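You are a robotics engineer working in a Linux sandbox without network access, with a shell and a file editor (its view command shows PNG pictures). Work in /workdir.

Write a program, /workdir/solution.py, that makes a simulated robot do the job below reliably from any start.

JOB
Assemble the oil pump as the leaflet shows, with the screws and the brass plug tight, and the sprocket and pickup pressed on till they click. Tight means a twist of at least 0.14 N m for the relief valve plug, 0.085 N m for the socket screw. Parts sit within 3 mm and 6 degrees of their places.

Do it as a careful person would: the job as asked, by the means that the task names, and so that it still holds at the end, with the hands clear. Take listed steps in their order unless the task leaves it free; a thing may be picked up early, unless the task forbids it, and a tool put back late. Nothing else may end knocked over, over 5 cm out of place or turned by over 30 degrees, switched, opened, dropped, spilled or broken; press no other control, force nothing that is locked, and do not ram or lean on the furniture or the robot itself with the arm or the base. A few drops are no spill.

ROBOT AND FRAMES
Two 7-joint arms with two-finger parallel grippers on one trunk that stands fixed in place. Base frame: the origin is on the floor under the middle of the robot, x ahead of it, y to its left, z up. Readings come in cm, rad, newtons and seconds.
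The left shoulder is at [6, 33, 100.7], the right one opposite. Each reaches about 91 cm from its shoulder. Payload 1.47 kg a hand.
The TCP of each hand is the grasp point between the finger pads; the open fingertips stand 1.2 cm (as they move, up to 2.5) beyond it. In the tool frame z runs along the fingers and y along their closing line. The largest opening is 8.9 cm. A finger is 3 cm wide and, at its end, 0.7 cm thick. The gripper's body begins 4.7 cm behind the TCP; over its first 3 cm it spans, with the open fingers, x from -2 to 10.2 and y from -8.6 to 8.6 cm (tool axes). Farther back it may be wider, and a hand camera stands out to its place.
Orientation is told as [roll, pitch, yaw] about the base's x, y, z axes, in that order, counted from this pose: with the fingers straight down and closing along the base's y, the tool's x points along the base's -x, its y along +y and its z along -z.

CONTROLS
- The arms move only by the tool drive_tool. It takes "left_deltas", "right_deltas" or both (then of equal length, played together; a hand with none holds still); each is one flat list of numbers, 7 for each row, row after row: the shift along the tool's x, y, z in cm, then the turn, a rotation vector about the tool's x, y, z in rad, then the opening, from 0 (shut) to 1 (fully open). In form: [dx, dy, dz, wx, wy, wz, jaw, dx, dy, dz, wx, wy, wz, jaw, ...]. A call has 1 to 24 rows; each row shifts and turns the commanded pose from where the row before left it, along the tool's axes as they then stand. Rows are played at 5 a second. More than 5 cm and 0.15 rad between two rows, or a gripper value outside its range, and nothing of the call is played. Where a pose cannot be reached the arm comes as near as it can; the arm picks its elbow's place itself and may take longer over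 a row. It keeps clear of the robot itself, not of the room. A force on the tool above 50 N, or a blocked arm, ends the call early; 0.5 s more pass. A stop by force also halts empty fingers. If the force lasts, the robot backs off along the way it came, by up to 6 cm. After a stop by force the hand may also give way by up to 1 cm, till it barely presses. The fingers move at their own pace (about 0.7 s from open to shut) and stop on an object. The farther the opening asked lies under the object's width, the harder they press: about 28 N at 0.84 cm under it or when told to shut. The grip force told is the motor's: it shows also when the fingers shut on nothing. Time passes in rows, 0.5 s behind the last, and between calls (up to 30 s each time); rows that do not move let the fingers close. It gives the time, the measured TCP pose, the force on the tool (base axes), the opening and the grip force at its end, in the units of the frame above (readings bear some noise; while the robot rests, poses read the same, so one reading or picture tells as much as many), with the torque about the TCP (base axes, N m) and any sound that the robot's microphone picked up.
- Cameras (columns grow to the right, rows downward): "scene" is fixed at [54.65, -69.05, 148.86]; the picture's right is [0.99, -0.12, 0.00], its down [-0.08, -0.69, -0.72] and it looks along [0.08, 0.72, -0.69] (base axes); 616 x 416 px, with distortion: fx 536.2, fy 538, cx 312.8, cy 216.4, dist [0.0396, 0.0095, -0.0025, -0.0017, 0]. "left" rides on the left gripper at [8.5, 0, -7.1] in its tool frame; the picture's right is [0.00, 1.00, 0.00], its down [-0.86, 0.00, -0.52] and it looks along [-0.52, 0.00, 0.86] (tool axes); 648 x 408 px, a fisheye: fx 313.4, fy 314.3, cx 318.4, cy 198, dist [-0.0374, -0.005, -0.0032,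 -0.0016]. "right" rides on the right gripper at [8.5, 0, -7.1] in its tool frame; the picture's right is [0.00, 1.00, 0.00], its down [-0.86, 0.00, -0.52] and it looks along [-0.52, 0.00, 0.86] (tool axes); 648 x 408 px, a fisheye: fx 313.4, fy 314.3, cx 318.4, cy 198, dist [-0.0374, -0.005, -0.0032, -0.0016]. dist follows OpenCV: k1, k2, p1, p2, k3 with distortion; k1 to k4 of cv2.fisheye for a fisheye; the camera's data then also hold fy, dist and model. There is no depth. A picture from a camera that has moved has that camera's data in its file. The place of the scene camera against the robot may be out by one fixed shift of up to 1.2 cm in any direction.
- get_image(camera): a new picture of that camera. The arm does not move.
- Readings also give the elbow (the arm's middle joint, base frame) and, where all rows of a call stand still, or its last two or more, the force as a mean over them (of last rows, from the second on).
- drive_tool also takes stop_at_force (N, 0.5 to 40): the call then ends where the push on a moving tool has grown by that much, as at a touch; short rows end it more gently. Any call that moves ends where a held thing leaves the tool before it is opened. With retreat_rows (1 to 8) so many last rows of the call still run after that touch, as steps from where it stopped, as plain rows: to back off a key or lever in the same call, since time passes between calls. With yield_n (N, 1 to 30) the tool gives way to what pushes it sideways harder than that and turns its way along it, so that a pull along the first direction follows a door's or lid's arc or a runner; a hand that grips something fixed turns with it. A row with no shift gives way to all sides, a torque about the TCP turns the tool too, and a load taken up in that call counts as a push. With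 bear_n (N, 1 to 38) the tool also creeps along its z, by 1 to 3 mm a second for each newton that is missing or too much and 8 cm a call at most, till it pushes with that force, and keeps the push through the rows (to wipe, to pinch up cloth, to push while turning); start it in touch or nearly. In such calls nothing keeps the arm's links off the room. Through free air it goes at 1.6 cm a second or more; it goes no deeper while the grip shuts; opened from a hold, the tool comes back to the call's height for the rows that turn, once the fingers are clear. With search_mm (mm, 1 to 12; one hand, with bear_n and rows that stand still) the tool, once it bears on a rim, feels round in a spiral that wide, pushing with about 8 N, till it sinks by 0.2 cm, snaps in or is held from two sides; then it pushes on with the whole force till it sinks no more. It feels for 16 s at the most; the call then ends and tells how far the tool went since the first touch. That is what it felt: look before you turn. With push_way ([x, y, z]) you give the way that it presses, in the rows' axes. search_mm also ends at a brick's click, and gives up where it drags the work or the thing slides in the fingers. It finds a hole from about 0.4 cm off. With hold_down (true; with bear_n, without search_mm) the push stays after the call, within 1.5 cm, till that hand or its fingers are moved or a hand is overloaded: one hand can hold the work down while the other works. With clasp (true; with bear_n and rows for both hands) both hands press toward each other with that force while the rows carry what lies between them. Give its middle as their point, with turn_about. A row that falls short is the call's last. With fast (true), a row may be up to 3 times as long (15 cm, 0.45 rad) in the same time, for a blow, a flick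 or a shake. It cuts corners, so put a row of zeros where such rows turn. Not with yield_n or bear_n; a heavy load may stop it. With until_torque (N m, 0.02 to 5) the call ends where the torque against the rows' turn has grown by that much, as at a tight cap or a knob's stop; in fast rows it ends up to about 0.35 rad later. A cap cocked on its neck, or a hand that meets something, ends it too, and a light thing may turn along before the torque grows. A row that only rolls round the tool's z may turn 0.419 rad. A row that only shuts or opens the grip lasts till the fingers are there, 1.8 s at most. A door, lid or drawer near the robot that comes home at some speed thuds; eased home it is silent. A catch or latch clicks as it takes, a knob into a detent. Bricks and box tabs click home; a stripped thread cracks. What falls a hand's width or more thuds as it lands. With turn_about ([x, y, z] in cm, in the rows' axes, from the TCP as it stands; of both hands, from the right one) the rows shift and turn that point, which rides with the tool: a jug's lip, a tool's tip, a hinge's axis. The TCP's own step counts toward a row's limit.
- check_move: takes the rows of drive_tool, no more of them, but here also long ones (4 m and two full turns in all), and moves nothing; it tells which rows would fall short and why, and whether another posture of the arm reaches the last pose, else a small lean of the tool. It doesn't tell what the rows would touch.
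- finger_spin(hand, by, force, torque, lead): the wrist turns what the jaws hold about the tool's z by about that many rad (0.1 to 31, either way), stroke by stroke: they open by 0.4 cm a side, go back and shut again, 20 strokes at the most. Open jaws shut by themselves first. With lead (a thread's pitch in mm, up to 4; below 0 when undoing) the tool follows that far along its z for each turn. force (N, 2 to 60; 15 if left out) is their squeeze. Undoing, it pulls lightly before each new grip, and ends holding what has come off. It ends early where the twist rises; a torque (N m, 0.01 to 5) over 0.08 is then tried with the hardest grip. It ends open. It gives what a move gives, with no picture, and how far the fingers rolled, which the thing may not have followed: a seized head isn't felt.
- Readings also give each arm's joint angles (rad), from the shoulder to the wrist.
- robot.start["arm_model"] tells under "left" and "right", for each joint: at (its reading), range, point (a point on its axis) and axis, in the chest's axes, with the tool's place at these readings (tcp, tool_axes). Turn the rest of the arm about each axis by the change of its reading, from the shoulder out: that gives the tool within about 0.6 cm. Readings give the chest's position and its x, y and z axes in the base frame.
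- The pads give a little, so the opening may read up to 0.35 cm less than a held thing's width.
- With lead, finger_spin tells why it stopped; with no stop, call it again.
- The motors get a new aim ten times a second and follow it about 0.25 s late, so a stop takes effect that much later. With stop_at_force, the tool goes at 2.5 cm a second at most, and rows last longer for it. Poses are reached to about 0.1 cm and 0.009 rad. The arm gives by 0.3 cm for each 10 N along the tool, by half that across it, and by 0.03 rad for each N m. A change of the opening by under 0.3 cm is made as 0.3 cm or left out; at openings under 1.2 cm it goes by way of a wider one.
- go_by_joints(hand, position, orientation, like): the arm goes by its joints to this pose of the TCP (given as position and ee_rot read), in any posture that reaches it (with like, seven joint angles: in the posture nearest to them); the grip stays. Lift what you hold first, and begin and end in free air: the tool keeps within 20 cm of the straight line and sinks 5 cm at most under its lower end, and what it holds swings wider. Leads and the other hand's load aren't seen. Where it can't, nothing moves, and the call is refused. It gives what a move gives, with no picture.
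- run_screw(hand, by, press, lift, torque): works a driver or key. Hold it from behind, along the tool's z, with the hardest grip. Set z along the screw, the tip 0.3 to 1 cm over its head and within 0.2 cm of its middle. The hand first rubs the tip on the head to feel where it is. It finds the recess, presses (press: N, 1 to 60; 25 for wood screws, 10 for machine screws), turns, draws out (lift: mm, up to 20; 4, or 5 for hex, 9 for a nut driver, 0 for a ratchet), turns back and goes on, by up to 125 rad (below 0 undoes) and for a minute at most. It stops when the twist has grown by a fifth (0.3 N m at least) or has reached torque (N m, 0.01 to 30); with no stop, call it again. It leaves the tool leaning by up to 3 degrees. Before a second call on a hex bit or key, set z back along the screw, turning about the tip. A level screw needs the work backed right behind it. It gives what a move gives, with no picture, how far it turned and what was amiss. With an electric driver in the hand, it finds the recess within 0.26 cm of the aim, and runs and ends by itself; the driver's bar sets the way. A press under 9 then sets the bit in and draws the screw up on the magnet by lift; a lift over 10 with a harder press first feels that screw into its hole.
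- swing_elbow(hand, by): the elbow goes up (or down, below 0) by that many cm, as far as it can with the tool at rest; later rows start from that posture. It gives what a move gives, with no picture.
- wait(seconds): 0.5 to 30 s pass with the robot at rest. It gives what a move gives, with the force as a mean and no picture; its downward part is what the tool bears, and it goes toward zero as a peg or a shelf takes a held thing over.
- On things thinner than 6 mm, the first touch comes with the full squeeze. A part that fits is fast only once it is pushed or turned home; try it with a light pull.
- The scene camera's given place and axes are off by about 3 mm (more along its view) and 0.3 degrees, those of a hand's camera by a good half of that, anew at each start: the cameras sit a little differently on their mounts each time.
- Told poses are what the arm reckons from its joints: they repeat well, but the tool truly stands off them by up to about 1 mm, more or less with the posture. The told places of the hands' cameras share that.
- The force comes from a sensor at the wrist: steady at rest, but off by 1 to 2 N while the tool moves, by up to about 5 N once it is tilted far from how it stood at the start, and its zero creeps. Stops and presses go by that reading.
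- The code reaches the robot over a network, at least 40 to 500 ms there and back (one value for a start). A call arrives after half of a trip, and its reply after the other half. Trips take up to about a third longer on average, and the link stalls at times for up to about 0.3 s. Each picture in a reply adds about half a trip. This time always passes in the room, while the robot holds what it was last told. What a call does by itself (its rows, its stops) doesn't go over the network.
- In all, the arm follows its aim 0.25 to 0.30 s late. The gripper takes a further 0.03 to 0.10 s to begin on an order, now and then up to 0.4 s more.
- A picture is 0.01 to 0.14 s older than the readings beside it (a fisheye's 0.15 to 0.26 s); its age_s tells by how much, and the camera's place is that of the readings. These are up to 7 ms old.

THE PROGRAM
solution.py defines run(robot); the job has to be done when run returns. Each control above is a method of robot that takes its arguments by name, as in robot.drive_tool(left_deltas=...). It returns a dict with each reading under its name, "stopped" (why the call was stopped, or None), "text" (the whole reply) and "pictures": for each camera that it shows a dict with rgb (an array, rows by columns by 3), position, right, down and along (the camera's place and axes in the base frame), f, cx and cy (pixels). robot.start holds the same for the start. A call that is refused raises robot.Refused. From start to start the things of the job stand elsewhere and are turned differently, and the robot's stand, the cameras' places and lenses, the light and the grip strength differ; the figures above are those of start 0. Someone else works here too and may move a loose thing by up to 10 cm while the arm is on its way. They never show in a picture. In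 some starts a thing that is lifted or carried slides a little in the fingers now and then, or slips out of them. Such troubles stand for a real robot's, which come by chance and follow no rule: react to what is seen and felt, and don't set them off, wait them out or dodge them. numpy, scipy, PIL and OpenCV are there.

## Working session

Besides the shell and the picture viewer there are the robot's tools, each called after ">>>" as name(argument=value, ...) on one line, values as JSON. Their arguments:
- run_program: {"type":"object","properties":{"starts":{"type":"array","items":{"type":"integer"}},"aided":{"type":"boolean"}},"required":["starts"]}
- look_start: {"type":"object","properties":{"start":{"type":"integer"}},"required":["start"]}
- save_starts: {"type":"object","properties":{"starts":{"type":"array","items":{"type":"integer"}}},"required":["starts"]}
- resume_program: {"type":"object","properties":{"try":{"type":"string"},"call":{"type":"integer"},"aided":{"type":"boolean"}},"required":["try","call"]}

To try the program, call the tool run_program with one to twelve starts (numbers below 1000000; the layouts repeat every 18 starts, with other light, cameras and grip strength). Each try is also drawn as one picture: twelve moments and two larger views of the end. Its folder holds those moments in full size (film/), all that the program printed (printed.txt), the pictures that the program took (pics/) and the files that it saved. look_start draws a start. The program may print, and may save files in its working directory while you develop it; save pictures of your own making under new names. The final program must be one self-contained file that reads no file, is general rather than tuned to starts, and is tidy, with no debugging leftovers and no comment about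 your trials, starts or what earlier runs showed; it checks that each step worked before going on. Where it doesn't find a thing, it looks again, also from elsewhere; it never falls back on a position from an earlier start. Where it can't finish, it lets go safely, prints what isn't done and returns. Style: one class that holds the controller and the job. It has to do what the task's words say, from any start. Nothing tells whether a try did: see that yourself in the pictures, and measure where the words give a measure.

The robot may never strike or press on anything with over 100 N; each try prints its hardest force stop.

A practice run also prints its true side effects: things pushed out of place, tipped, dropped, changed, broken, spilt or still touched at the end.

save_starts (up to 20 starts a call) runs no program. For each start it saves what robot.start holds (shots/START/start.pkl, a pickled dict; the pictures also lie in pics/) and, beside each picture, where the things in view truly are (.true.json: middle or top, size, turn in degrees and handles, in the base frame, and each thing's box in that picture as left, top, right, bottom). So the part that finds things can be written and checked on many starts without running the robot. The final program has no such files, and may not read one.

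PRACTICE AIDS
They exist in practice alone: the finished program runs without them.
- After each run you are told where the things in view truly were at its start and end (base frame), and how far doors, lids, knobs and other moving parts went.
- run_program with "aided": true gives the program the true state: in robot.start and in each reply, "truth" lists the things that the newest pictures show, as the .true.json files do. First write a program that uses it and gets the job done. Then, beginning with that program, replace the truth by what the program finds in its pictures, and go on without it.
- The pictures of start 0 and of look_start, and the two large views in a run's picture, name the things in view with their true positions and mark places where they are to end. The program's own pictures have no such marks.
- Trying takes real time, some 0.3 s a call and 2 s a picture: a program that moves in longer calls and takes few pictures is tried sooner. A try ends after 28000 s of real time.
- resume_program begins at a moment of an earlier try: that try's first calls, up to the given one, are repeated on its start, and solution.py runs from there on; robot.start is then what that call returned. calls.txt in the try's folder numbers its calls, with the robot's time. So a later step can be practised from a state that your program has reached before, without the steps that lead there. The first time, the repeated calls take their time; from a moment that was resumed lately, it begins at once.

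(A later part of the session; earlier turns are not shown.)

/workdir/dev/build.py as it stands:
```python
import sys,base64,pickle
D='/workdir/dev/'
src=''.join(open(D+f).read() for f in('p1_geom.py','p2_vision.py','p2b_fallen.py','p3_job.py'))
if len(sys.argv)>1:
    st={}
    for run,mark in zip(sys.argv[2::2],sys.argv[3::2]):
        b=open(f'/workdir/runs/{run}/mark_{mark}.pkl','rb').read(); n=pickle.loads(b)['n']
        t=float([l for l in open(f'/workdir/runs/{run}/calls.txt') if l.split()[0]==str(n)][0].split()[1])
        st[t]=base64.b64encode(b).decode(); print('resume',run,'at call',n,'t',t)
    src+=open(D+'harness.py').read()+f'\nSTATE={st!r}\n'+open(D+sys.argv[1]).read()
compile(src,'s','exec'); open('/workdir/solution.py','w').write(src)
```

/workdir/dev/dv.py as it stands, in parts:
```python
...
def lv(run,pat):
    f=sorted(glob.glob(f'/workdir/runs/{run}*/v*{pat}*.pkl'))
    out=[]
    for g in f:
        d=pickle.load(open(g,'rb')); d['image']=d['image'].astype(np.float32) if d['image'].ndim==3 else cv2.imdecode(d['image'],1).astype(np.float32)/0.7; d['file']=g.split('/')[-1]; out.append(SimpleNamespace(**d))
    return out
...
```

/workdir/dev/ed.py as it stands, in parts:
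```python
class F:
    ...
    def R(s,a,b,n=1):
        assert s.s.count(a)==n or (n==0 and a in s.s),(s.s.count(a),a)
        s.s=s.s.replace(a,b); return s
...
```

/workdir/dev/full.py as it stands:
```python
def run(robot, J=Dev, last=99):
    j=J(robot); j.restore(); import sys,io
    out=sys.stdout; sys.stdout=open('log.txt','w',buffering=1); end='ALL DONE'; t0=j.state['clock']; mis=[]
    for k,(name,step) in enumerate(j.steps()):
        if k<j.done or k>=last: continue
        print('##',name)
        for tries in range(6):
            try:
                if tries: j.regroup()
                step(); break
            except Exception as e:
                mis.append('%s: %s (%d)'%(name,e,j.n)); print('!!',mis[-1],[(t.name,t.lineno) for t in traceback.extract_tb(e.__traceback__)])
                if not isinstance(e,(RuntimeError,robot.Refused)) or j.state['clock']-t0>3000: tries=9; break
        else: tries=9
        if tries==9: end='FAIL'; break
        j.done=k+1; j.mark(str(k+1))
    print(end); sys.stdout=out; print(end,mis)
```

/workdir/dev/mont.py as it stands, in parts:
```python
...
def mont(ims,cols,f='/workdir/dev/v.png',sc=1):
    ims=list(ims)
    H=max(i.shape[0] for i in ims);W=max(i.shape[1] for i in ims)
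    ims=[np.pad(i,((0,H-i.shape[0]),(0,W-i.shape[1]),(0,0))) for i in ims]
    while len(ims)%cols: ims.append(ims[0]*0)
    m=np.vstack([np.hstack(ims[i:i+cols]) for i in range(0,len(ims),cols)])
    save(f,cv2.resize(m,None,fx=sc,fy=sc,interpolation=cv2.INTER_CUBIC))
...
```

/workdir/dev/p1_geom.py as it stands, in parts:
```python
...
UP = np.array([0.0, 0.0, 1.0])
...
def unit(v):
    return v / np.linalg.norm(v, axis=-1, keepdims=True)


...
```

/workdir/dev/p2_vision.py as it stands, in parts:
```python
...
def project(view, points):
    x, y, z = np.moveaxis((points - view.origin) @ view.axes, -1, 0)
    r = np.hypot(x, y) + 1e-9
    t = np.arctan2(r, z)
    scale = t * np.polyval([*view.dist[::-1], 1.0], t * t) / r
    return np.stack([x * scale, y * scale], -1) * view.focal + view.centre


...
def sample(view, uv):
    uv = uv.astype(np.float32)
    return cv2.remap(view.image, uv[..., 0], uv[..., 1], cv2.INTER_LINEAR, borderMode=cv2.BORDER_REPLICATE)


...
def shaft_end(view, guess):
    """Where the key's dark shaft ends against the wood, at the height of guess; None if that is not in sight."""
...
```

```bash
cd /workdir/dev && cat p2_vision.py && cat p2b_fallen.py && cat t.py
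```

```text
# Seeing. A view is a fisheye picture with its camera's place and the pose of the hand that carries it.

def project(view, points):
    x, y, z = np.moveaxis((points - view.origin) @ view.axes, -1, 0)
    r = np.hypot(x, y) + 1e-9
    t = np.arctan2(r, z)
    scale = t * np.polyval([*view.dist[::-1], 1.0], t * t) / r
    return np.stack([x * scale, y * scale], -1) * view.focal + view.centre


def remounted(view, error):
    """The view with its camera shifted and turned in its own axes."""
    return SimpleNamespace(**{**vars(view), "origin": view.origin + view.axes @ error[:3],
                              "axes": view.axes @ Rotation.from_rotvec(error[3:]).as_matrix()})


def in_sight(view, points):
    """Which points are in the picture and not behind the hand's own fingers."""
    uv = project(view, points)
    height, width = view.image.shape[:2]
    clear = ((uv > 4) & (uv < [width - 5, height - 30])).all(-1) & (np.linalg.norm(uv - view.centre, axis=-1) < 305)
    eye = (view.origin - view.tcp) @ view.tool
    rays = (points - view.origin) @ view.tool + 1e-9
    gap, tip = view.width / 2, fingertip(view.width)
    for low, high in (([-1.55, gap, tip - 4.2], [1.55, gap + 0.75, tip]),
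                      ([-1.3, gap + 0.5, -4.7], [1.3, gap + 1.6, tip - 1.3]),
                      ([-1.9, gap + 0.4, -4.7], [1.9, gap + 4.2, tip - 3.6])):
        for mirror in ([1, 1, 1], [1, -1, 1]):
            a, b = (np.multiply(low, mirror) - eye) / rays, (np.multiply(high, mirror) - eye) / rays
            enter, leave = np.minimum(a, b).max(-1), np.maximum(a, b).min(-1)
            clear &= ~((enter < leave) & (enter < 0.99))
    return clear


def sample(view, uv):
    uv = uv.astype(np.float32)
    return cv2.remap(view.image, uv[..., 0], uv[..., 1], cv2.INTER_LINEAR, borderMode=cv2.BORDER_REPLICATE)


def frame(pose, parent=(np.zeros(3), np.eye(3))):
    """The origin and axes of a pose that is given in a parent frame; a fifth and sixth number tilt it about x and y."""
    turn = spin(pose[3])
    if len(pose) > 4:
        turn = Rotation.from_rotvec([pose[4], pose[5], 0]).as_matrix() @ turn
    return parent[0] + parent[1] @ pose[:3], parent[1] @ turn


def placed(edges, pose, *parent):
    shift, turn = frame(pose, *parent)
    return np.c_[edges[:, :3] @ turn.T + shift, edges[:, 3:6] @ turn.T, edges[:, 6:9] @ turn.T, edges[:, 9]]


def trace(view, edges, reach):
    """Looks across each edge point for the real edge: its pixel, the way across, and its contrast."""
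    uv = project(view, edges[:, :3])
    along = unit(project(view, edges[:, :3] + 0.01 * edges[:, 3:6]) - uv)
    across = along[:, ::-1] * [1, -1]
    across *= np.where(((project(view, edges[:, :3] + 0.01 * edges[:, 6:9]) - uv) * across).sum(1) < 0, -1, 1)[:, None]
    steps = np.arange(-reach - 1, reach + 1.01, 0.5)
    line = uv[:, None] + steps[:, None] * across[:, None]
    colours = sum(sample(view, line + k * along[:, None]) for k in (-0.7, 0, 0.7)) / 3
    change, steps = colours[:, 2:] - colours[:, :-2], steps[1:-1]
    contrast = np.where(edges[:, 9:] == 0, np.linalg.norm(change, axis=2) / 3 ** 0.5, change.mean(2) * edges[:, 9:])
    before, here, after = contrast[:, :-2], contrast[:, 1:-1], contrast[:, 2:]
    peaks = np.where((here >= before) & (here > after), np.maximum(here, 0), 0)
    rows = np.arange(len(edges))
    best = rows, (np.sqrt(peaks) * np.exp(-0.5 * (steps[1:-1] / reach) ** 2)).argmax(1)
    bend = np.minimum(before[best] - 2 * here[best] + after[best], -1e-6)
    offset = steps[1:-1][best[1]] + np.clip(0.25 * (before[best] - after[best]) / bend, -0.25, 0.25)
    return uv + offset[:, None] * across, across, peaks[best]


def align(scenes, start, slack, reaches=(4, 2.5, 1.5)):
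    """Fits numbers so that the outlines of scenes(numbers), a list of (view, outline), lie on the
    pictures' edges. Each number stays within about its slack of start, or is fixed if that is 0.
    Gives the numbers and the share of the edge points in sight that met an edge."""
    start, slack = np.asarray(start, float), np.asarray(slack, float)
    free, steps = slack > 0, np.zeros(np.count_nonzero(slack))

    def numbers(steps):
        values = start.copy()
        values[free] += steps * slack[free]
        return values

    def misses(steps):
        return np.concatenate([((project(view, edges[keep, :3]) - uv) * across).sum(1)
                               for (view, edges), (keep, uv, across) in zip(scenes(numbers(steps)), found)]
                              + [0.3 * steps])

    for reach in reaches:
        found, expected = [], 0
        for view, edges in scenes(numbers(steps)):
            uv, across, contrast = trace(view, edges, reach)
            visible = in_sight(view, edges[:, :3])
            keep = visible & (contrast > 3.0)
            found.append((keep, uv[keep], across[keep]))
            expected += max(visible.sum(), 0.4 * len(edges))
        steps = least_squares(misses, steps, loss="cauchy", f_scale=reach / 4, xtol=1e-4, ftol=1e-4, max_nfev=25).x
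    return numbers(steps), np.count_nonzero(abs(misses(steps)[:-len(steps)]) < 0.6) / expected


def fit(view, edges, pose, slack, *parent):
    return align(lambda p: [(view, placed(edges, p, *parent))], pose, slack)


def edge_field(view, corner, cells, z, cell):
    """The picture's edges on a level plane, as complex numbers of twice their angle."""
    gx, gy = np.meshgrid(np.arange(cells[0]), np.arange(cells[1]), indexing="ij")
    points = np.stack([corner[0] + gx * cell, corner[1] + gy * cell, np.full(gx.shape, z)], -1)
    image = cv2.GaussianBlur(sample(view, project(view, points)), (0, 0), 0.6)
    dx, dy = np.gradient(image, axis=(0, 1))
    slope = dx + 1j * dy
    field = (slope ** 2).mean(2) / ((abs(slope) ** 2).mean(2) + 4.0 ** 2)
    return (field * in_sight(view, points)).astype(np.complex64)


def search(view, edges, z, centre, span, yaws, cell=0.15, count=4):
    """The best poses of an outline that stands on the height z within span of centre, with their scores."""
    pad = int(np.hypot(edges[:, 0], edges[:, 1]).max() / cell) + 2
    nx, ny = (2 * np.broadcast_to(span, 2) / cell + 1).astype(int)
    corner = np.subtract(centre[:2], span)
    fields = {h: edge_field(view, corner - pad * cell, (nx + 2 * pad, ny + 2 * pad), z + h, cell)
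              for h in set(edges[:, 2])}
    best, best_yaw = np.full((nx, ny), -1, np.float32), np.zeros((nx, ny))
    for yaw in yaws:
        turned = placed(edges, np.array([0, 0, 0, yaw]))
        total = np.zeros((nx, ny), np.complex64)
        for (i, j), h, way in zip(np.rint(turned[:, :2] / cell).astype(int) + pad, edges[:, 2],
                                  ((turned[:, 6] - 1j * turned[:, 7]) ** 2).astype(np.complex64)):
            total += fields[h][i:i + nx, j:j + ny] * way
        score = total.real / len(edges)
        best_yaw[score > best] = yaw
        best = np.maximum(best, score)
    poses, apart = [], int(1.0 / cell)
    for _ in range(count):
        i, j = np.unravel_index(best.argmax(), best.shape)
        poses.append((np.array([corner[0] + i * cell, corner[1] + j * cell, z, best_yaw[i, j]]), float(best[i, j])))
        best[max(i - apart, 0):i + apart, max(j - apart, 0):j + apart] = -1
    return poses


def all_yaws(name, edges):
    period = SYMMETRY.get(name, 2 * PI)
    return np.linspace(0, period, int(period * np.hypot(edges[:, 0], edges[:, 1]).mean() / 0.2) + 2, endpoint=False)


def shaft_end(view, guess):
    """Where the key's dark shaft ends against the wood, at the height of guess; None if that is not in sight."""
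    towards, steps = unit((view.origin - guess) * [1, 1, 0]), np.arange(-1.8, 1.8, 0.03)
    grid = guess + steps[:, None, None] * towards + steps[:, None] * np.cross(UP, towards)
    red = sample(view, project(view, grid))[..., 0]
    wood = np.minimum(cv2.morphologyEx(red, cv2.MORPH_CLOSE, np.ones((1, 35))), np.median(red[-10:]))
    _, patches, measures, _ = cv2.connectedComponentsWithStats((red < 0.72 * wood).astype(np.uint8))
    areas = measures[1:, cv2.CC_STAT_AREA]
    if areas.max(initial=0) < 60:
        return None
    rows, columns = np.nonzero(patches == 1 + areas.argmax())
    return grid[rows.max() - 7, round(columns[rows > rows.max() - 12].mean())]


# A part that has fallen is found by its silhouette against the wood. It is taken as a set of rods,
# and it may be turned in any way.

def rods(name):
    """The start, end and radius of each rod of a part, in its frame."""
    found = []
    for middle, half, rounding, bottom, top in SHAPES[name]:
        if any(half):
            radius, length = (top - bottom) / 2, half[1] + rounding
            side = half[0] + rounding - radius
            found += [(np.array([x, -length, top - radius]), np.array([x, length, top - radius]), radius)
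                      for x in np.linspace(-side, side, int(1.3 * side / radius) + 1)]
        else:
            found.append((np.append(middle, bottom), np.append(middle, top), rounding))
    return found


def skin(name):
    """Points all over a part, in its frame."""
    points = []
    for start, end, radius in rods(name):
        across = np.linalg.svd([end - start])[2][1:]
        points += [centre + radius * heading(np.arange(8) * PI / 4) @ across
                   for centre in np.linspace(start, end, int(np.linalg.norm(end - start) / 0.8) + 2)]
    return np.vstack(points)


def level_grid(centre, span, cell, z):
    steps = np.arange(-span, span + cell / 2, cell)
    return np.stack(np.meshgrid(centre[0] + steps, centre[1] + steps, [z], indexing="ij"), -1)[:, :, 0]


def strangers(view, name, blocks):
    """The view as a picture of 1 where the part's colour shows and -1 where it does not. It is 0 where the given
    blocks may hide the part or be taken for it, and on patches much too large to be the part."""
    light = np.log(view.image + 4)
    colour = light - light[..., 1:2] * np.float32([1, 0, 1])
    bench = np.vstack([level_grid((62, y), 12, 0.5, BENCH_GUESS) for y in (-14, 14)])
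    wood = sample(SimpleNamespace(image=colour), project(view, bench))[in_sight(view, bench)]
    red, bright, blue = np.moveaxis(colour - np.median(wood, 0), -1, 0)
    green, brass, orange = (-red - 0.39) / 0.06, (-blue - 1.3 * red - 0.28) / 0.06, (0.2 * bright - blue - 0.24) / 0.06
    steel = np.maximum((blue - 0.1 * bright - 0.17) / 0.06, (-bright - 1.25) / 0.2)
    shade = {"spring": green, "plug": brass, "plunger": brass, "key": np.maximum(orange, steel)}.get(name, steel)
    image, way = np.clip(shade, -1, 1).astype(np.float32), heading(np.arange(16) * PI / 8 + 0.1)
    vivid = np.maximum(image, 0) * (name in ("spring", "plug", "plunger"))
    for pose, half, rounding, bottom, top in blocks:
        corners = [at(pose, xy, z) for xy in np.sign(way) * half + way * (rounding + 0.15) for z in (bottom, top + 0.1)]
        cv2.fillConvexPoly(image, cv2.convexHull(np.rint(project(view, np.array(corners))).astype(np.int32)), 0)
    image = np.where(image == 0, vivid, image)
    area = np.sort(np.ptp(skin(name), axis=0))[1:].prod() * (view.focal[0] / (view.origin[2] - BENCH_GUESS - 2)) ** 2
    _, patches, measures, _ = cv2.connectedComponentsWithStats((image > 0.3).astype(np.uint8), connectivity=4)
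    large = (patches > 0) & (measures[patches, cv2.CC_STAT_AREA] > min(4 * area, 1.5 * area + 3000))
    image[(cv2.dilate(large.astype(np.uint8), np.ones((7, 7), np.uint8)) > 0) & (image > -0.5)] = 0
    return SimpleNamespace(**{**vars(view), "image": image})


def evidence(mask, grid):
    """What a picture of strangers shows on a grid of points, as far as the bench is behind them."""
    behind = mask.origin + (grid - mask.origin) * (mask.origin[2] - BENCH_GUESS) / (mask.origin[2] - grid[..., 2:])
    on_bench = ((behind[..., :2] > [BENCH_EDGE + 0.3, -35.0]) & (behind[..., :2] < [84.0, 33.0])).all(-1)
    return sample(mask, project(mask, grid)) * in_sight(mask, grid) * on_bench


def seeds(masks, name, centre, span, count):
    """The places at which the views agree best that the part is there."""
    grids = np.array([level_grid(centre, span, 0.2, BENCH_GUESS + height) for height in (0.5, 1.2, 2.0, 2.9, 4.0, 6.0)])
    blur = min(np.sort(np.ptp(skin(name), axis=0))[1] + 0.3, 3.0)
    votes = np.array([cv2.GaussianBlur(sum(evidence(mask, grid) for mask in masks), (0, 0), blur) for grid in grids])
    found = []
    while len(found) < count and votes.max() > 0.15 * len(masks):
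        found.append(grids[np.unravel_index(votes.argmax(), votes.shape)])
        votes[np.linalg.norm((grids - found[-1])[..., :2], axis=-1) < 1.8] = -9
    return found


def covered(eye, points, name, origins, turns, margin=0.0):
    """For each trial pose of a part, which of the points it hides from the eye."""
    ahead = unit(points.mean(0) - eye)
    axes = np.linalg.svd([ahead])[2][1:].T

    def flat(places):
        return ((places - eye) @ axes / ((places - eye) @ ahead)[:, None]).astype(np.float32)

    spots, hidden = flat(points).T, False
    for start, end, radius in rods(name):
        starts, ends = origins + turns.apply(start), origins + turns.apply(end)
        ray, a, b = (starts + ends) / 2 - eye, flat(starts), flat(ends)
        way, depth = unit(b - a + 1e-9), (ray @ ahead)[:, None].astype(np.float32)
        end_on = abs((unit(ends - starts) * unit(ray)).sum(1))[:, None].astype(np.float32)
        along, across = (abs(w @ spots - (w * (a + b) / 2).sum(1)[:, None]) for w in (way, way[:, ::-1] * np.float32([1, -1])))
        radius *= 0.92 if radius > 1.3 and name != "pickup" else 1.0
        beyond = np.maximum(along - np.linalg.norm(b - a, axis=1)[:, None] / 2 - margin / depth, 0) / (end_on + 0.02)
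        hidden = hidden | (beyond ** 2 + across ** 2 < ((radius + margin) / depth) ** 2)
    return hidden


def rested(surface, middles, turns, ground, step):
    """Trial poses, let down onto the ground and tipped over till they lie still. The points of surface count
    from the part's centre of mass; ground(points) gives the height of what lies below. Also tells which
    of the poses rest on one level."""
    tips = np.vstack([np.c_[heading(np.arange(6) * PI / 3), np.zeros(6)], np.zeros(3)])[::-1]
    for angle in step * np.array([1, 1, 0.6, 0.35, 0.2, 0.1]):
        trials = Rotation.from_rotvec(angle * tips).as_matrix()[:, None] @ turns
        outside = middles[:, None] + surface @ trials.swapaxes(-1, -2)
        rises = (ground(outside) - outside[..., 2]).max(-1) + 0.06 * angle * tips.any(1)[:, None]
        turns, middles = trials[rises.argmin(0), np.arange(len(middles))], middles + rises.min(0)[:, None] * UP
    outside = middles[:, None] + surface @ turns.swapaxes(-1, -2)
    below = np.ma.masked_where(outside[..., 2] > ground(outside) + 0.15, ground(outside))
    return middles, Rotation.from_matrix(turns), (below.max(1) - below.min(1)).filled(1) < 0.2


def silhouette_fit(masks, name, seed, ground):
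    """The resting pose near seed in which a part covers the most of its colour and the least wood, found by
    breeding trial poses."""
    surface, random = skin(name), np.random.default_rng(0)
    middle, size = np.average(surface, 0, np.hypot(surface[:, 0], surface[:, 1])), np.ptp(surface, axis=0).max()
    grid = level_grid(seed, 0.8 * size + 1.5, (size + 2.5) / 40, seed[2])
    points, patches = grid.reshape(-1, 3), [(mask.origin, evidence(mask, grid).ravel()) for mask in masks]
    middles = seed + random.normal(0, 0.2 * size, (1200, 3))
    turns = Rotation.concatenate([Rotation.identity(150), Rotation.random(1050, 0)])
    for spread in 0.8 ** np.arange(16):
        middles, turns, level = rested(surface - middle, middles, turns.as_matrix(), ground, 0.03 + 0.3 * spread)
        origins = middles - turns.apply(middle)
        score = sum(covered(eye, points, name, origins, turns).astype(np.float32) @ values for eye, values in patches)
        best = np.argsort(-score - 0.12 * abs(score) * level)[:int(8 + 70 * spread)]
        origin, turn, centre, parents = origins[best[:1]], turns[best[:1]], middles[best[0]], np.resize(best, 300)
        noise = random.normal(0, spread, (300, 6)) * (np.arange(300) >= len(best))[:, None]
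        middles, turns = middles[parents] + 0.12 * size * noise[:, :3], Rotation.from_rotvec(0.45 * noise[:, 3:]) * turns[parents]
    met, total = 0, 1e-6
    for eye, values in patches:
        inside, around = (covered(eye, points, name, origin, turn, margin)[0] for margin in (0, 0.6))
        met += np.maximum(values[inside], 0).sum()
        total += (0.3 + 0.7 * abs(values[inside])).sum() + np.maximum(values[around & ~inside], 0).sum()
    return SimpleNamespace(name=name, origin=origin[0], axes=turn[0].as_matrix(), middle=centre, merit=met / total)
from dv import *
V=[v for v in lv('035_start113','') if 168<int(v.file[1:5])<198]
ims=[]
for v in V:
    im=show(v,[],3,np.array([60.1,-1.5,77.5]),65,0.8); cv2.putText(im,v.file[:-4],(2,12),0,0.4,(255,255,0),1); ims.append(im)
    print(v.file,[(t['centre'],t['tilt']) for t in v.truth or [] if t['name']=='idler gear'])
mont([ims[0]]+ims[-3:],4)
```

```bash
cd /workdir/dev && cat dv.py && ls ../runs | tail -30 && ls ../runs/039*/ | grep -i key | head -50; ls *.py | tr '\n' ' '
```

```text
import sys,json,glob,time; sys.path.insert(0,'/workdir/dev')
from mont import mont,load,save
exec(open('/workdir/dev/p1_geom.py').read()+open('/workdir/dev/p2_vision.py').read()+open('/workdir/dev/p2b_fallen.py').read()+open('/workdir/dev/p3_job.py').read())
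np.set_printoptions(precision=3,suppress=True,linewidth=160)
def mkview(P,h):
    r=P['read']; R=Rotation.from_euler('xyz',r[h+'_ee_rot']).as_matrix()@np.diag([-1.,1,-1])
    im=cv2.GaussianBlur(P['rgb'].astype(np.float32),(0,0),0.6); im*=110/np.median(im[60:300,120:520].mean(2))
    return SimpleNamespace(image=im,origin=np.array(P['position']),axes=np.stack([P['right'],P['down'],P['along']],1),focal=np.array([P['f'],P['fy']]),centre=np.array([P['cx'],P['cy']]),dist=np.array(P['dist']),tcp=np.array(r[h+'_position']),tool=R,width=r[h+'_grip_width'])
def truth(s):
    T={}
    for c in ['scene','left','right']:
        for t in json.load(open(f'/workdir/shots/{s%18}/pics/000_{c}.true.json'))['things']: T[t['name']]=t
    o={}
    for a,b in(('housing','pump housing'),('cover','pump cover'),('idler gear','idler gear'),('sprocket','drive sprocket')):
        p=np.array([*T[b]['centre'][:2],74,np.radians(T[b]['yaw'])])
        if a=='housing': p[:2]-=1.35*heading(p[3])
        o[a]=p
    o['pin rack']=np.array([61.6,18.5,74,0]);o['screw rack']=np.array([61.5,-23.5,74,0]);o['key block']=np.array([75.55,-26.5,74,0])
    return o
def show(v,edges=(),sc=2,around=None,r=60,gam=1):
    im=(255*np.clip(v.image/255,0,1)**gam).astype(np.uint8); im=cv2.resize(im,None,fx=sc,fy=sc,interpolation=cv2.INTER_CUBIC)
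    for e in edges:
        for (a,b),ok in zip((project(v,e[:,:3])+.5)*sc-.5,in_sight(v,e[:,:3])): cv2.circle(im,(int(round(a)),int(round(b))),1,(0,255,255) if ok else (255,0,0),-1)
    if around is not None:
        a,b=(project(v,np.asarray(around,float)[:3])*sc); im=cv2.getRectSubPix(im,(2*r*sc,2*r*sc),(float(a),float(b)))
    return im
import pickle
def lv(run,pat):
    f=sorted(glob.glob(f'/workdir/runs/{run}*/v*{pat}*.pkl'))
    out=[]
    for g in f:
        d=pickle.load(open(g,'rb')); d['image']=d['image'].astype(np.float32) if d['image'].ndim==3 else cv2.imdecode(d['image'],1).astype(np.float32)/0.7; d['file']=g.split('/')[-1]; out.append(SimpleNamespace(**d))
    return out
def tipview(v,sc=4,r=70,gam=0.7,edges=(),z=2.8):
    im=show(v,edges,sc,v.tcp+v.tool@np.array([0,0,z]),r,gam); cv2.putText(im,v.file[:-4],(4,16),0,0.55,(255,255,0),1); return im
026_start115
027_start116
027_start117
027_start118
028_start104
029_start117
029_start118
030_start105
030_start109
031_start105
032_start105
033_start109
034_start105
035_start106
035_start107
035_start108
035_start111
035_start112
035_start113
035_start114
035_start115
035_start119
035_start120
035_start121
035_start122
036_start111
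037_start111
038_start106
039_start107
040_start111
v0919_grip key.pkl
v0927_key.pkl
v0930_key.pkl
v0939_key.pkl
v0942_key.pkl
v0950_key.pkl
v0953_key.pkl
v0967_key.pkl
v0976_key.pkl
v0979_key.pkl
v0988_key.pkl
v0991_key.pkl
v1007_key.pkl
v1017_key.pkl
v1020_key.pkl
v1031_key.pkl
v1034_key.pkl
v1048_key.pkl
v1056_key.pkl
v1059_key.pkl
v1067_key.pkl
v1070_key.pkl
v1080_key.pkl
v1093_key.pkl
v1107_key.pkl
v1121_key.pkl
v1135_key.pkl
v1138_key.pkl
v1148_key.pkl
v1151_key.pkl
v1164_key.pkl
v1179_key.pkl
v1193_key.pkl
v1207_key.pkl
v1221_key.pkl
v1224_key.pkl
v1237_key.pkl
v1251_key.pkl
v1265_key.pkl
v1268_key.pkl
v1276_key.pkl
v1290_key.pkl
v1303_key.pkl
v1317_key.pkl
v1330_key.pkl
v1333_key.pkl
v1341_key.pkl
v1356_key.pkl
v1369_key.pkl
v1383_key.pkl
base.py build.py cam.py dv.py e1.py e10.py e11.py e12.py e13.py e14.py e15.py e16.py e17.py e2.py e3.py e4.py e5.py e6.py e7.py e8.py e9.py ed.py f1.py f2.py f3.py f4.py ff.py fg.py fit.py full.py harness.py mont.py p1_geom.py p2_vision.py p2b_fallen.py p3_job.py pp.py t.py t1.py t2.py t3.py tab.py x1.py x2.py # Notes (dev)
```

```bash
cd /workdir/dev && cat > t.py <<'EOF'
from dv import *
def var(view, guess, mode):
    towards, steps = unit((view.origin - guess) * [1, 1, 0]), np.arange(-1.8, 1.8, 0.03)
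    grid = guess + steps[:, None, None] * towards + steps[:, None] * np.cross(UP, towards)
    red = sample(view, project(view, grid))[..., 0]
    lvl={0:np.median(red[-10:]),1:np.median(red[60:]),2:min(np.median(red[-10:]),np.median(red[60:]))}[mode]
    wood = np.minimum(cv2.morphologyEx(red, cv2.MORPH_CLOSE, np.ones((1, 35))), lvl)
    _, patches, measures, _ = cv2.connectedComponentsWithStats((red < 0.72 * wood).astype(np.uint8))
    areas = measures[1:, cv2.CC_STAT_AREA]
    if areas.max(initial=0) < 60: return None,red
    rows, columns = np.nonzero(patches == 1 + areas.argmax())
    return grid[rows.max() - 7, round(columns[rows > rows.max() - 12].mean())],red
ims=[]
for run in sorted(glob.glob('/workdir/runs/03[5-9]*')):
    run=run.split('/')[-1]
    for v in lv(run,'_key'):
        if not v.held or v.held.name!='key': continue
        g=v.tcp+v.tool@v.held.foot
        if not 75<g[2]<77.2: continue
        if np.linalg.norm(g[:2]-v.where['housing'][:2])<6.5: continue
        o=[var(v,g,m) for m in range(3)]
        s=['None' if t is None else str(((t-v.tcp)@v.tool)[:2].round(2)) for t,_ in o]
        if len(set(s))>1 and (any(t is None for t,_ in o) or max(np.linalg.norm(o[0][0]-t) for t,_ in o)>0.08):
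            print(len(ims),run,v.file,v.held.foot.round(2),s)
            im=cv2.resize(np.clip(o[0][1]*1.2,0,255).astype(np.uint8),None,fx=1.5,fy=1.5); im=np.dstack([im]*3); cv2.putText(im,str(len(ims)),(2,12),0,0.4,(255,255,0),1); ims.append(im)
mont(ims,6)
EOF
python3 t.py
```

```text
0 035_start107 v0795_key.pkl [-0.08 -0.06 10.81] ['[-1.45 -1.75]', '[-0.11 -0.03]', '[-0.11 -0.03]']
1 035_start108 v1293_key.pkl [ 0.   -0.   10.37] ['None', '[-1.35  1.74]', 'None']
2 035_start114 v0914_key.pkl [-0.   -0.   10.19] ['None', '[-0.3  -0.07]', 'None']
```

View /workdir/dev/v.png

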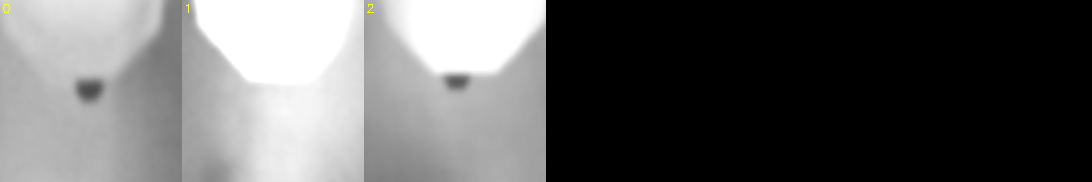

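```bash
cd /workdir/dev && cat ed.py && python3 - <<'EOF'
from ed import F
with F('p2_vision.py') as f:
    f.R("""np.ones((1, 35))), np.median(red[-10:]))""","""np.ones((1, 35))),
                      min(np.median(red[-10:]), np.median(red[60:])))""")
    f.R("""    areas = measures[1:, cv2.CC_STAT_AREA]
""","""    left, wide, areas = measures[1:, [cv2.CC_STAT_LEFT, cv2.CC_STAT_WIDTH, cv2.CC_STAT_AREA]].T
    areas = areas * (left > 0) * (left + wide < len(steps))
""")
EOF
cat > t.py <<'EOF'
from dv import *
n=0
for run in sorted(glob.glob('/workdir/runs/03[5-9]*')):
    run=run.split('/')[-1]
    for v in lv(run,'_key'):
        if not v.held or v.held.name!='key': continue
        g=v.tcp+v.tool@v.held.foot
        if not 75<g[2]<77.2: continue
        if np.linalg.norm(g[:2]-v.where['housing'][:2])<6.5: continue
        t=shaft_end(v,g); print(run[4:],v.file[:5],None if t is None else ((t-v.tcp)@v.tool)[:2].round(2),end=' | ')
EOF
python3 t.py; python3 build.py full.py
```

```text
class F:
    def __init__(s,f): s.f='/workdir/dev/'+f; s.s=open(s.f).read()
    def R(s,a,b,n=1):
        assert s.s.count(a)==n or (n==0 and a in s.s),(s.s.count(a),a)
        s.s=s.s.replace(a,b); return s
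    def between(s,a,b,new):
        i=s.s.index(a); j=s.s.index(b,i); s.s=s.s[:i]+new+s.s[j:]; return s
    def __enter__(s): return s
    def __exit__(s,t,*a):
        if t is None: open(s.f,'w').write(s.s)
start106 v0582 [-0.16  0.01] | start106 v0603 [-0.15 -0.06] | start106 v0652 [-0.06  0.03] | start106 v0674 [-0.06 -0.09] | start106 v0724 [0.06 0.06] | start106 v0781 [-0.06 -0.06] | start106 v0840 [-0.04 -0.06] | start106 v1059 [ 0.14 -0.02] | start107 v0721 [0.01 0.02] | start107 v0764 [-0.12 -0.06] | start107 v0789 [-0.12 -0.09] | start107 v0795 [-0.11 -0.03] | start107 v0820 [ 0.38 -0.04] | start107 v0838 [ 0.51 -0.07] | start107 v0856 [ 0.48 -0.07] | start107 v0874 [ 0.45 -0.06] | start107 v0895 [ 0.53 -0.13] | start107 v0902 [ 0.42 -0.07] | start107 v0928 [ 0.04 -0.02] | start107 v0956 [-0.06 -0.03] | start107 v0974 [ 0.03 -0.03] | start107 v0999 [ 0.39 -0.04] | start107 v1006 [ 0.25 -0.05] | start107 v1047 [-0.11 -0.  ] | start107 v1066 [ 0.24 -0.07] | start107 v1093 [ 0.15 -0.06] | start107 v1141 [-0.    0.06] | start107 v1168 [0.06 0.03] | start107 v1198 [ 0.03 -0.06] | start107 v1217 [ 0.09 -0.03] | start107 v1240 [ 0.54 -0.09] | start107 v1247 [ 0.37 -0.05] | start107 v1271 [-0.28 -0.02] | start107 v1289 [-0.3  -0.05] | start107 v1309 None | start107 v1337 None | start107 v1343 None | start107 v1527 None | start107 v1724 [ 5.8  -0.16] | start107 v1751 [-0.13 -0.06] | start107 v1769 [-0.18 -0.05] | start107 v1795 [-0.3  -0.08] | start107 v1813 [-0.36 -0.02] | start107 v1820 [-0.44 -0.01] | start107 v1847 [-0.16 -0.01] | start107 v1868 None | start107 v1887 None | start107 v1893 None | start108 v0918 [-0.16  0.03] | start108 v0952 [-0.27 -0.03] | start108 v0973 [-0.18 -0.  ] | start108 v0980 [-0.29  0.01] | start108 v1006 [-0.2   0.04] | start108 v1041 [-0.18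 -0.  ] | start108 v1059 None | start108 v1082 None | start108 v1102 None | start108 v1121 None | start108 v1140 None | start108 v1159 None | start108 v1178 None | start108 v1202 None | start108 v1222 None | start108 v1245 None | start108 v1264 None | start108 v1293 None | start108 v1531 [-5.2   1.24] | start108 v1608 [0.38 0.  ] | start108 v1626 [ 0.42 -0.02] | start108 v1671 [ 0.06 -0.06] | start108 v1677 [ 0.09 -0.03] | start108 v1890 [-0.15 -0.03] | start108 v2108 [7.42 0.48] | start108 v2247 [ 7.34 -0.16] | start108 v2278 [ 0.01 -0.03] | start108 v2295 [0.12 0.03] | start108 v2333 [ 0.03 -0.06] | start108 v2339 [ 0.05 -0.04] | start108 v2366 [-0.05 -0.01] | start108 v2389 [-0.11 -0.04] | start108 v2449 [-0.15 -0.03] | start111 v0607 [-0.01  0.07] | start111 v0668 [0.03 0.06] | start111 v0726 [0.06 0.09] | start111 v0768 [-0.03 -0.09] | start111 v0800 [-0.06 -0.06] | start111 v0862 [0.   0.09] | start112 v0653 [ 0.48 -0.02] | start112 v0666 [ 0.48 -0.03] | start112 v0685 [ 0.45 -0.04] | start112 v0704 [0.45 0.02] | start112 v0710 [0.39 0.05] | start112 v0739 [-0.08 -0.07] | start112 v0760 None | start112 v0783 None | start112 v0790 None | start112 v0852 [-0.2  -0.07] | start112 v0869 [-0.33  0.04] | start112 v0889 [-0.21  0.04] | start112 v0908 [-0.48  0.04] | start112 v0926 [-0.42  0.04] | start112 v0954 [-0.28 -0.01] | start112 v0984 [-0.12 -0.03] | start112 v1031 [-0.15 -0.08] | start112 v1049 [-0.27  0.04] | start112 v1126 [-0.24 -0.03] | start112 v1146 None | start112 v1164 None | start112 v1171 None | start112 v1336 None | start114 v0710 [-0.13  0.03] | start114 v0733 [-0.27  0.08] | start114 v0779 [-0.12 -0.  ] | start114 v0809 [-0.16  0.08] | start114 v0816 None | start114 v0861 [-0.09 -0.02] | start114 v0882 None | start114 v0914 None | start114 v0932 [-0.3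   0.02] | start114 v0953 [0.06 0.03] | start114 v0960 [ 0.09 -0.05] | start114 v0994 [-0.2  -0.01] | start114 v1012 [-0.12  0.03] | start115 v0580 [-0.04 -0.  ] | start115 v0636 [0.09 0.  ] | start115 v0654 [-0.06 -0.03] | start115 v0702 [-0.06 -0.  ] | start115 v0757 [-0.03 -0.09] | start115 v0810 [-0.03 -0.01] | start115 v1041 [-0.07  0.02] | start115 v1319 [3.88 0.09] | start119 v0602 [-0.07  0.05] | start119 v0636 [-0.  0.] | start119 v0672 [0.   0.06] | start119 v0733 [-0.06 -0.  ] | start119 v0787 [0.03 0.03] | start119 v0845 [-0.    0.03] | start120 v0571 [-0.04  0.04] | start120 v0623 [0.03 0.  ] | start120 v0675 [0.03 0.03] | start120 v0727 [0.06 0.  ] | start120 v0752 [-0.03 -0.06] | start120 v0790 [0.03 0.03] | start121 v0567 [-0.02 -0.02] | start121 v0588 [0.03 0.  ] | start121 v0631 [-0.03 -0.06] | start121 v0683 [-0.03 -0.06] | start121 v0735 [-0.06 -0.03] | start121 v0788 [0.02 0.06] | start121 v1022 [-0.18  0.07] | start121 v1295 [3.67 0.02] | start122 v0580 [-0.05  0.07] | start122 v0623 [-0.15 -0.06] | start122 v0652 [-0.15  0.03] | start122 v0672 [-0.18 -0.03] | start122 v0695 [-0.18 -0.  ] | start122 v0717 [-0.12 -0.03] | start122 v0737 [-0.12  0.03] | start122 v0757 [-0.12 -0.  ] | start122 v0775 [-0.15  0.  ] | start122 v0793 [-0.18  0.03] | start122 v0811 [-0.18 -0.  ] | start122 v0834 [-0.18 -0.03] | start122 v0853 [-0.09  0.  ] | start122 v0878 [-0.15 -0.09] | start122 v0898 [-0.21  0.03] | start122 v0916 [-0.21 -0.  ] | start122 v0935 [-0.21  0.  ] | start122 v0954 [-0.18  0.  ] | start122 v0984 [-0.18 -0.  ] | start122 v1003 [-0.21 -0.  ] | start122 v1032 [ 0.   -0.03] | start122 v1051 [-0.09  0.  ] | start122 v1073 [-0.06 -0.03] | start122 v1093 [-0.03  0.03] | start122 v1112 [-0.06 -0.03] | start122 v1147 [-0.12  0.  ] | start122 v1167 [-0.09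  0.  ] | start106 v0841 [0.01 0.07] | start107 v0927 [-0.43 -0.04] | start107 v0939 [-0.46 -0.04] | start107 v0950 [-0.49 -0.01] | start107 v0976 [-0.53 -0.04] | start107 v0988 [-0.5  -0.04] | start107 v1017 [-0.35 -0.04] | start107 v1031 [-0.41 -0.01] | start107 v1056 [-0.41 -0.01] | start107 v1067 [-0.4  -0.01] | start107 v1080 [-0.35 -0.04] | start107 v1093 [-0.35 -0.04] | start107 v1107 [-0.35 -0.07] | start107 v1121 [-0.41 -0.04] | start107 v1135 [-0.38 -0.04] | start107 v1148 [-0.29 -0.04] | start107 v1164 [-0.17 -0.07] | start107 v1179 [-0.44 -0.1 ] | start107 v1193 [-0.53 -0.1 ] | start107 v1207 [-0.56 -0.04] | start107 v1221 [-0.65 -0.07] | start107 v1237 [-0.62 -0.01] | start107 v1251 [-0.71 -0.04] | start107 v1265 [-0.77 -0.03] | start107 v1276 [-0.23 -0.04] | start107 v1290 [-0.23 -0.16] | start107 v1303 [-0.23 -0.1 ] | start107 v1317 [-0.26 -0.07] | start107 v1330 [-0.26 -0.1 ] | start107 v1341 [-0.23 -0.07] | start107 v1356 [-0.2 -0.1] | start107 v1369 [-0.23 -0.13] | start107 v1383 [-0.23 -0.07] | start107 v1398 [-0.65 -0.03] | start107 v1409 [-0.65 -0.03] | start107 v1425 None | start107 v1441 None | start107 v1456 None | start107 v1462 None | start107 v1476 None | start107 v1482 None | start107 v1488 None | start107 v1494 None | start107 v1500 None | start107 v1516 None | start107 v1522 None | start107 v1528 None | start107 v1534 None | start107 v1540 None | start107 v1560 None | start107 v1566 None | start107 v1572 None | start107 v1578 None | start107 v1584 None | start107 v1620 None | start107 v1626 None | start107 v1632 None | start107 v1638 None | start107 v1644 None | start107 v1795 [ 5.84 -0.11] | start107 v1829 [-0.28 -0.  ] | start107 v1843 [-0.25 -0.03] | start107 v1855 [-0.25 -0.03] | start107 v1866 [-0.25 -0.06] | start107 v1879 [-0.25 -0.  ]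 | start107 v1890 [-0.25 -0.03] | start107 v1901 [-0.28 -0.06] | start107 v1912 [-0.25 -0.  ] | start107 v1924 [-0.22 -0.06] | start107 v2016 [-7.27  0.11] | start107 v2043 [-0.41 -0.01] | start107 v2055 [-0.38 -0.01] | start107 v2066 [-0.38 -0.01] | start107 v2077 [-0.41 -0.04] | start107 v2089 [-0.35 -0.01] | start107 v2100 [-0.41 -0.04] | start107 v2111 [-0.35 -0.01] | start107 v2122 [-0.2  -0.04] | start107 v2134 [-0.17 -0.01] | start107 v2146 [-0.17 -0.01] | start107 v2159 [-0.17 -0.04] | start107 v2170 [-0.14 -0.01] | start107 v2195 [-0.11 -0.01] | start107 v2223 [-0.35  0.03] | start107 v2236 [-0.39 -0.03] | start107 v2247 [ 0.   -0.04] | start107 v2258 [-0.03 -0.04] | start107 v2269 [-0.02 -0.01] | start107 v2281 [-0.02 -0.01] | start107 v2292 [ 0.01 -0.01] | start107 v2350 [-8.29  0.06] | start107 v2379 [-0.42  0.01] | start107 v2390 [-0.31 -0.02] | start107 v2401 [-0.12 -0.02] | start107 v2412 [-0.12  0.01] | start107 v2423 [ 0.15 -0.06] | start107 v2437 [ 0.06 -0.11] | start107 v2451 [ 0.03 -0.09] | start107 v2464 [-0.   -0.12] | start107 v2479 [-0.3  -0.11] | start107 v2492 [-0.24 -0.05] | start107 v2506 [-0.33 -0.08] | start107 v2519 [-0.33 -0.11] | start107 v2532 [-0.36 -0.08] | start107 v2545 [-0.39 -0.08] | start107 v2556 [-0.33 -0.08] | start107 v2569 [-0.39 -0.08] | start107 v2583 [-0.42 -0.06] | start107 v2597 [-0.57 -0.09] | start107 v2610 [-0.63 -0.09] | start107 v2621 [-0.66 -0.06] | start107 v2635 [-0.69 -0.06] | start107 v2649 [-0.81 -0.06] | start107 v2663 [-0.9  -0.06] | start107 v2674 [-0.87 -0.03] | start107 v2687 [-0.9  0. ] | start107 v2699 [-0.93 -0.06] | start107 v2710 [-0.9  -0.03] | start107 v2734 [-0.9  -0.03] | start107 v2762 [-0.51 -0.04] | start107 v2775 [-0.48 -0.04] | start107 v2790 [-0.48 -0.04] | start107 v2802 [-0.39 -0.02] | start107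 v2815 [-0.39 -0.08] | start107 v2828 [-0.42 -0.08] | start107 v2841 [-0.45 -0.07] | start107 v2854 [ 0.09 -0.06] | start107 v2866 [-0.06 -0.02] | start107 v2880 [-0.12 -0.11] | start107 v2893 [-0.15 -0.11] | start107 v2906 [-0.12 -0.08] | start107 v2919 [-0.15 -0.08] | start107 v2931 [-0.15 -0.05] | start107 v2944 [-0.18 -0.11] | start107 v2958 [-0.39 -0.08] | start107 v2972 [-0.93 -0.06] | start107 v2987 None | start107 v3002 None | start107 v3015 None | start107 v3021 None | start107 v3027 None | start107 v3033 None | start107 v3045 None | start107 v3051 None | start107 v3057 None | start107 v3063 None | start107 v3069 None | start107 v3082 None | start107 v3096 None | start107 v3102 None | start107 v3108 None | start107 v3114 None | start107 v3125 None | start107 v3131 None | start107 v3137 None | start107 v3143 None | start107 v3149 None | start107 v3160 None | start107 v3170 None | start107 v3176 None | start107 v3182 None | start107 v3188 None | start107 v3202 None | start107 v3208 None | start107 v3214 None | start107 v3220 None | start107 v3226 None | 
```

```bash
cd /workdir/dev && python3 build.py full.py && grep -n "def shaft_end" -A 16 ../solution.py && cp p3_job.py old/p3_v32.py
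```

```text
338:def shaft_end(view, guess):
339-    """Where the key's dark shaft ends against the wood, at the height of guess; None if that is not in sight."""
340-    towards, steps = unit((view.origin - guess) * [1, 1, 0]), np.arange(-1.8, 1.8, 0.03)
341-    grid = guess + steps[:, None, None] * towards + steps[:, None] * np.cross(UP, towards)
342-    red = sample(view, project(view, grid))[..., 0]
343-    wood = np.minimum(cv2.morphologyEx(red, cv2.MORPH_CLOSE, np.ones((1, 35))),
344-                      min(np.median(red[-10:]), np.median(red[60:])))
345-    _, patches, measures, _ = cv2.connectedComponentsWithStats((red < 0.72 * wood).astype(np.uint8))
346-    left, wide, areas = measures[1:, [cv2.CC_STAT_LEFT, cv2.CC_STAT_WIDTH, cv2.CC_STAT_AREA]].T
347-    areas = areas * (left > 0) * (left + wide < len(steps))
348-    if areas.max(initial=0) < 60:
349-        return None
350-    rows, columns = np.nonzero(patches == 1 + areas.argmax())
351-    return grid[rows.max() - 7, round(columns[rows > rows.max() - 12].mean())]
352-
353-
354-# A part that has fallen is found by its silhouette against the wood. It is taken as a set of rods,
```

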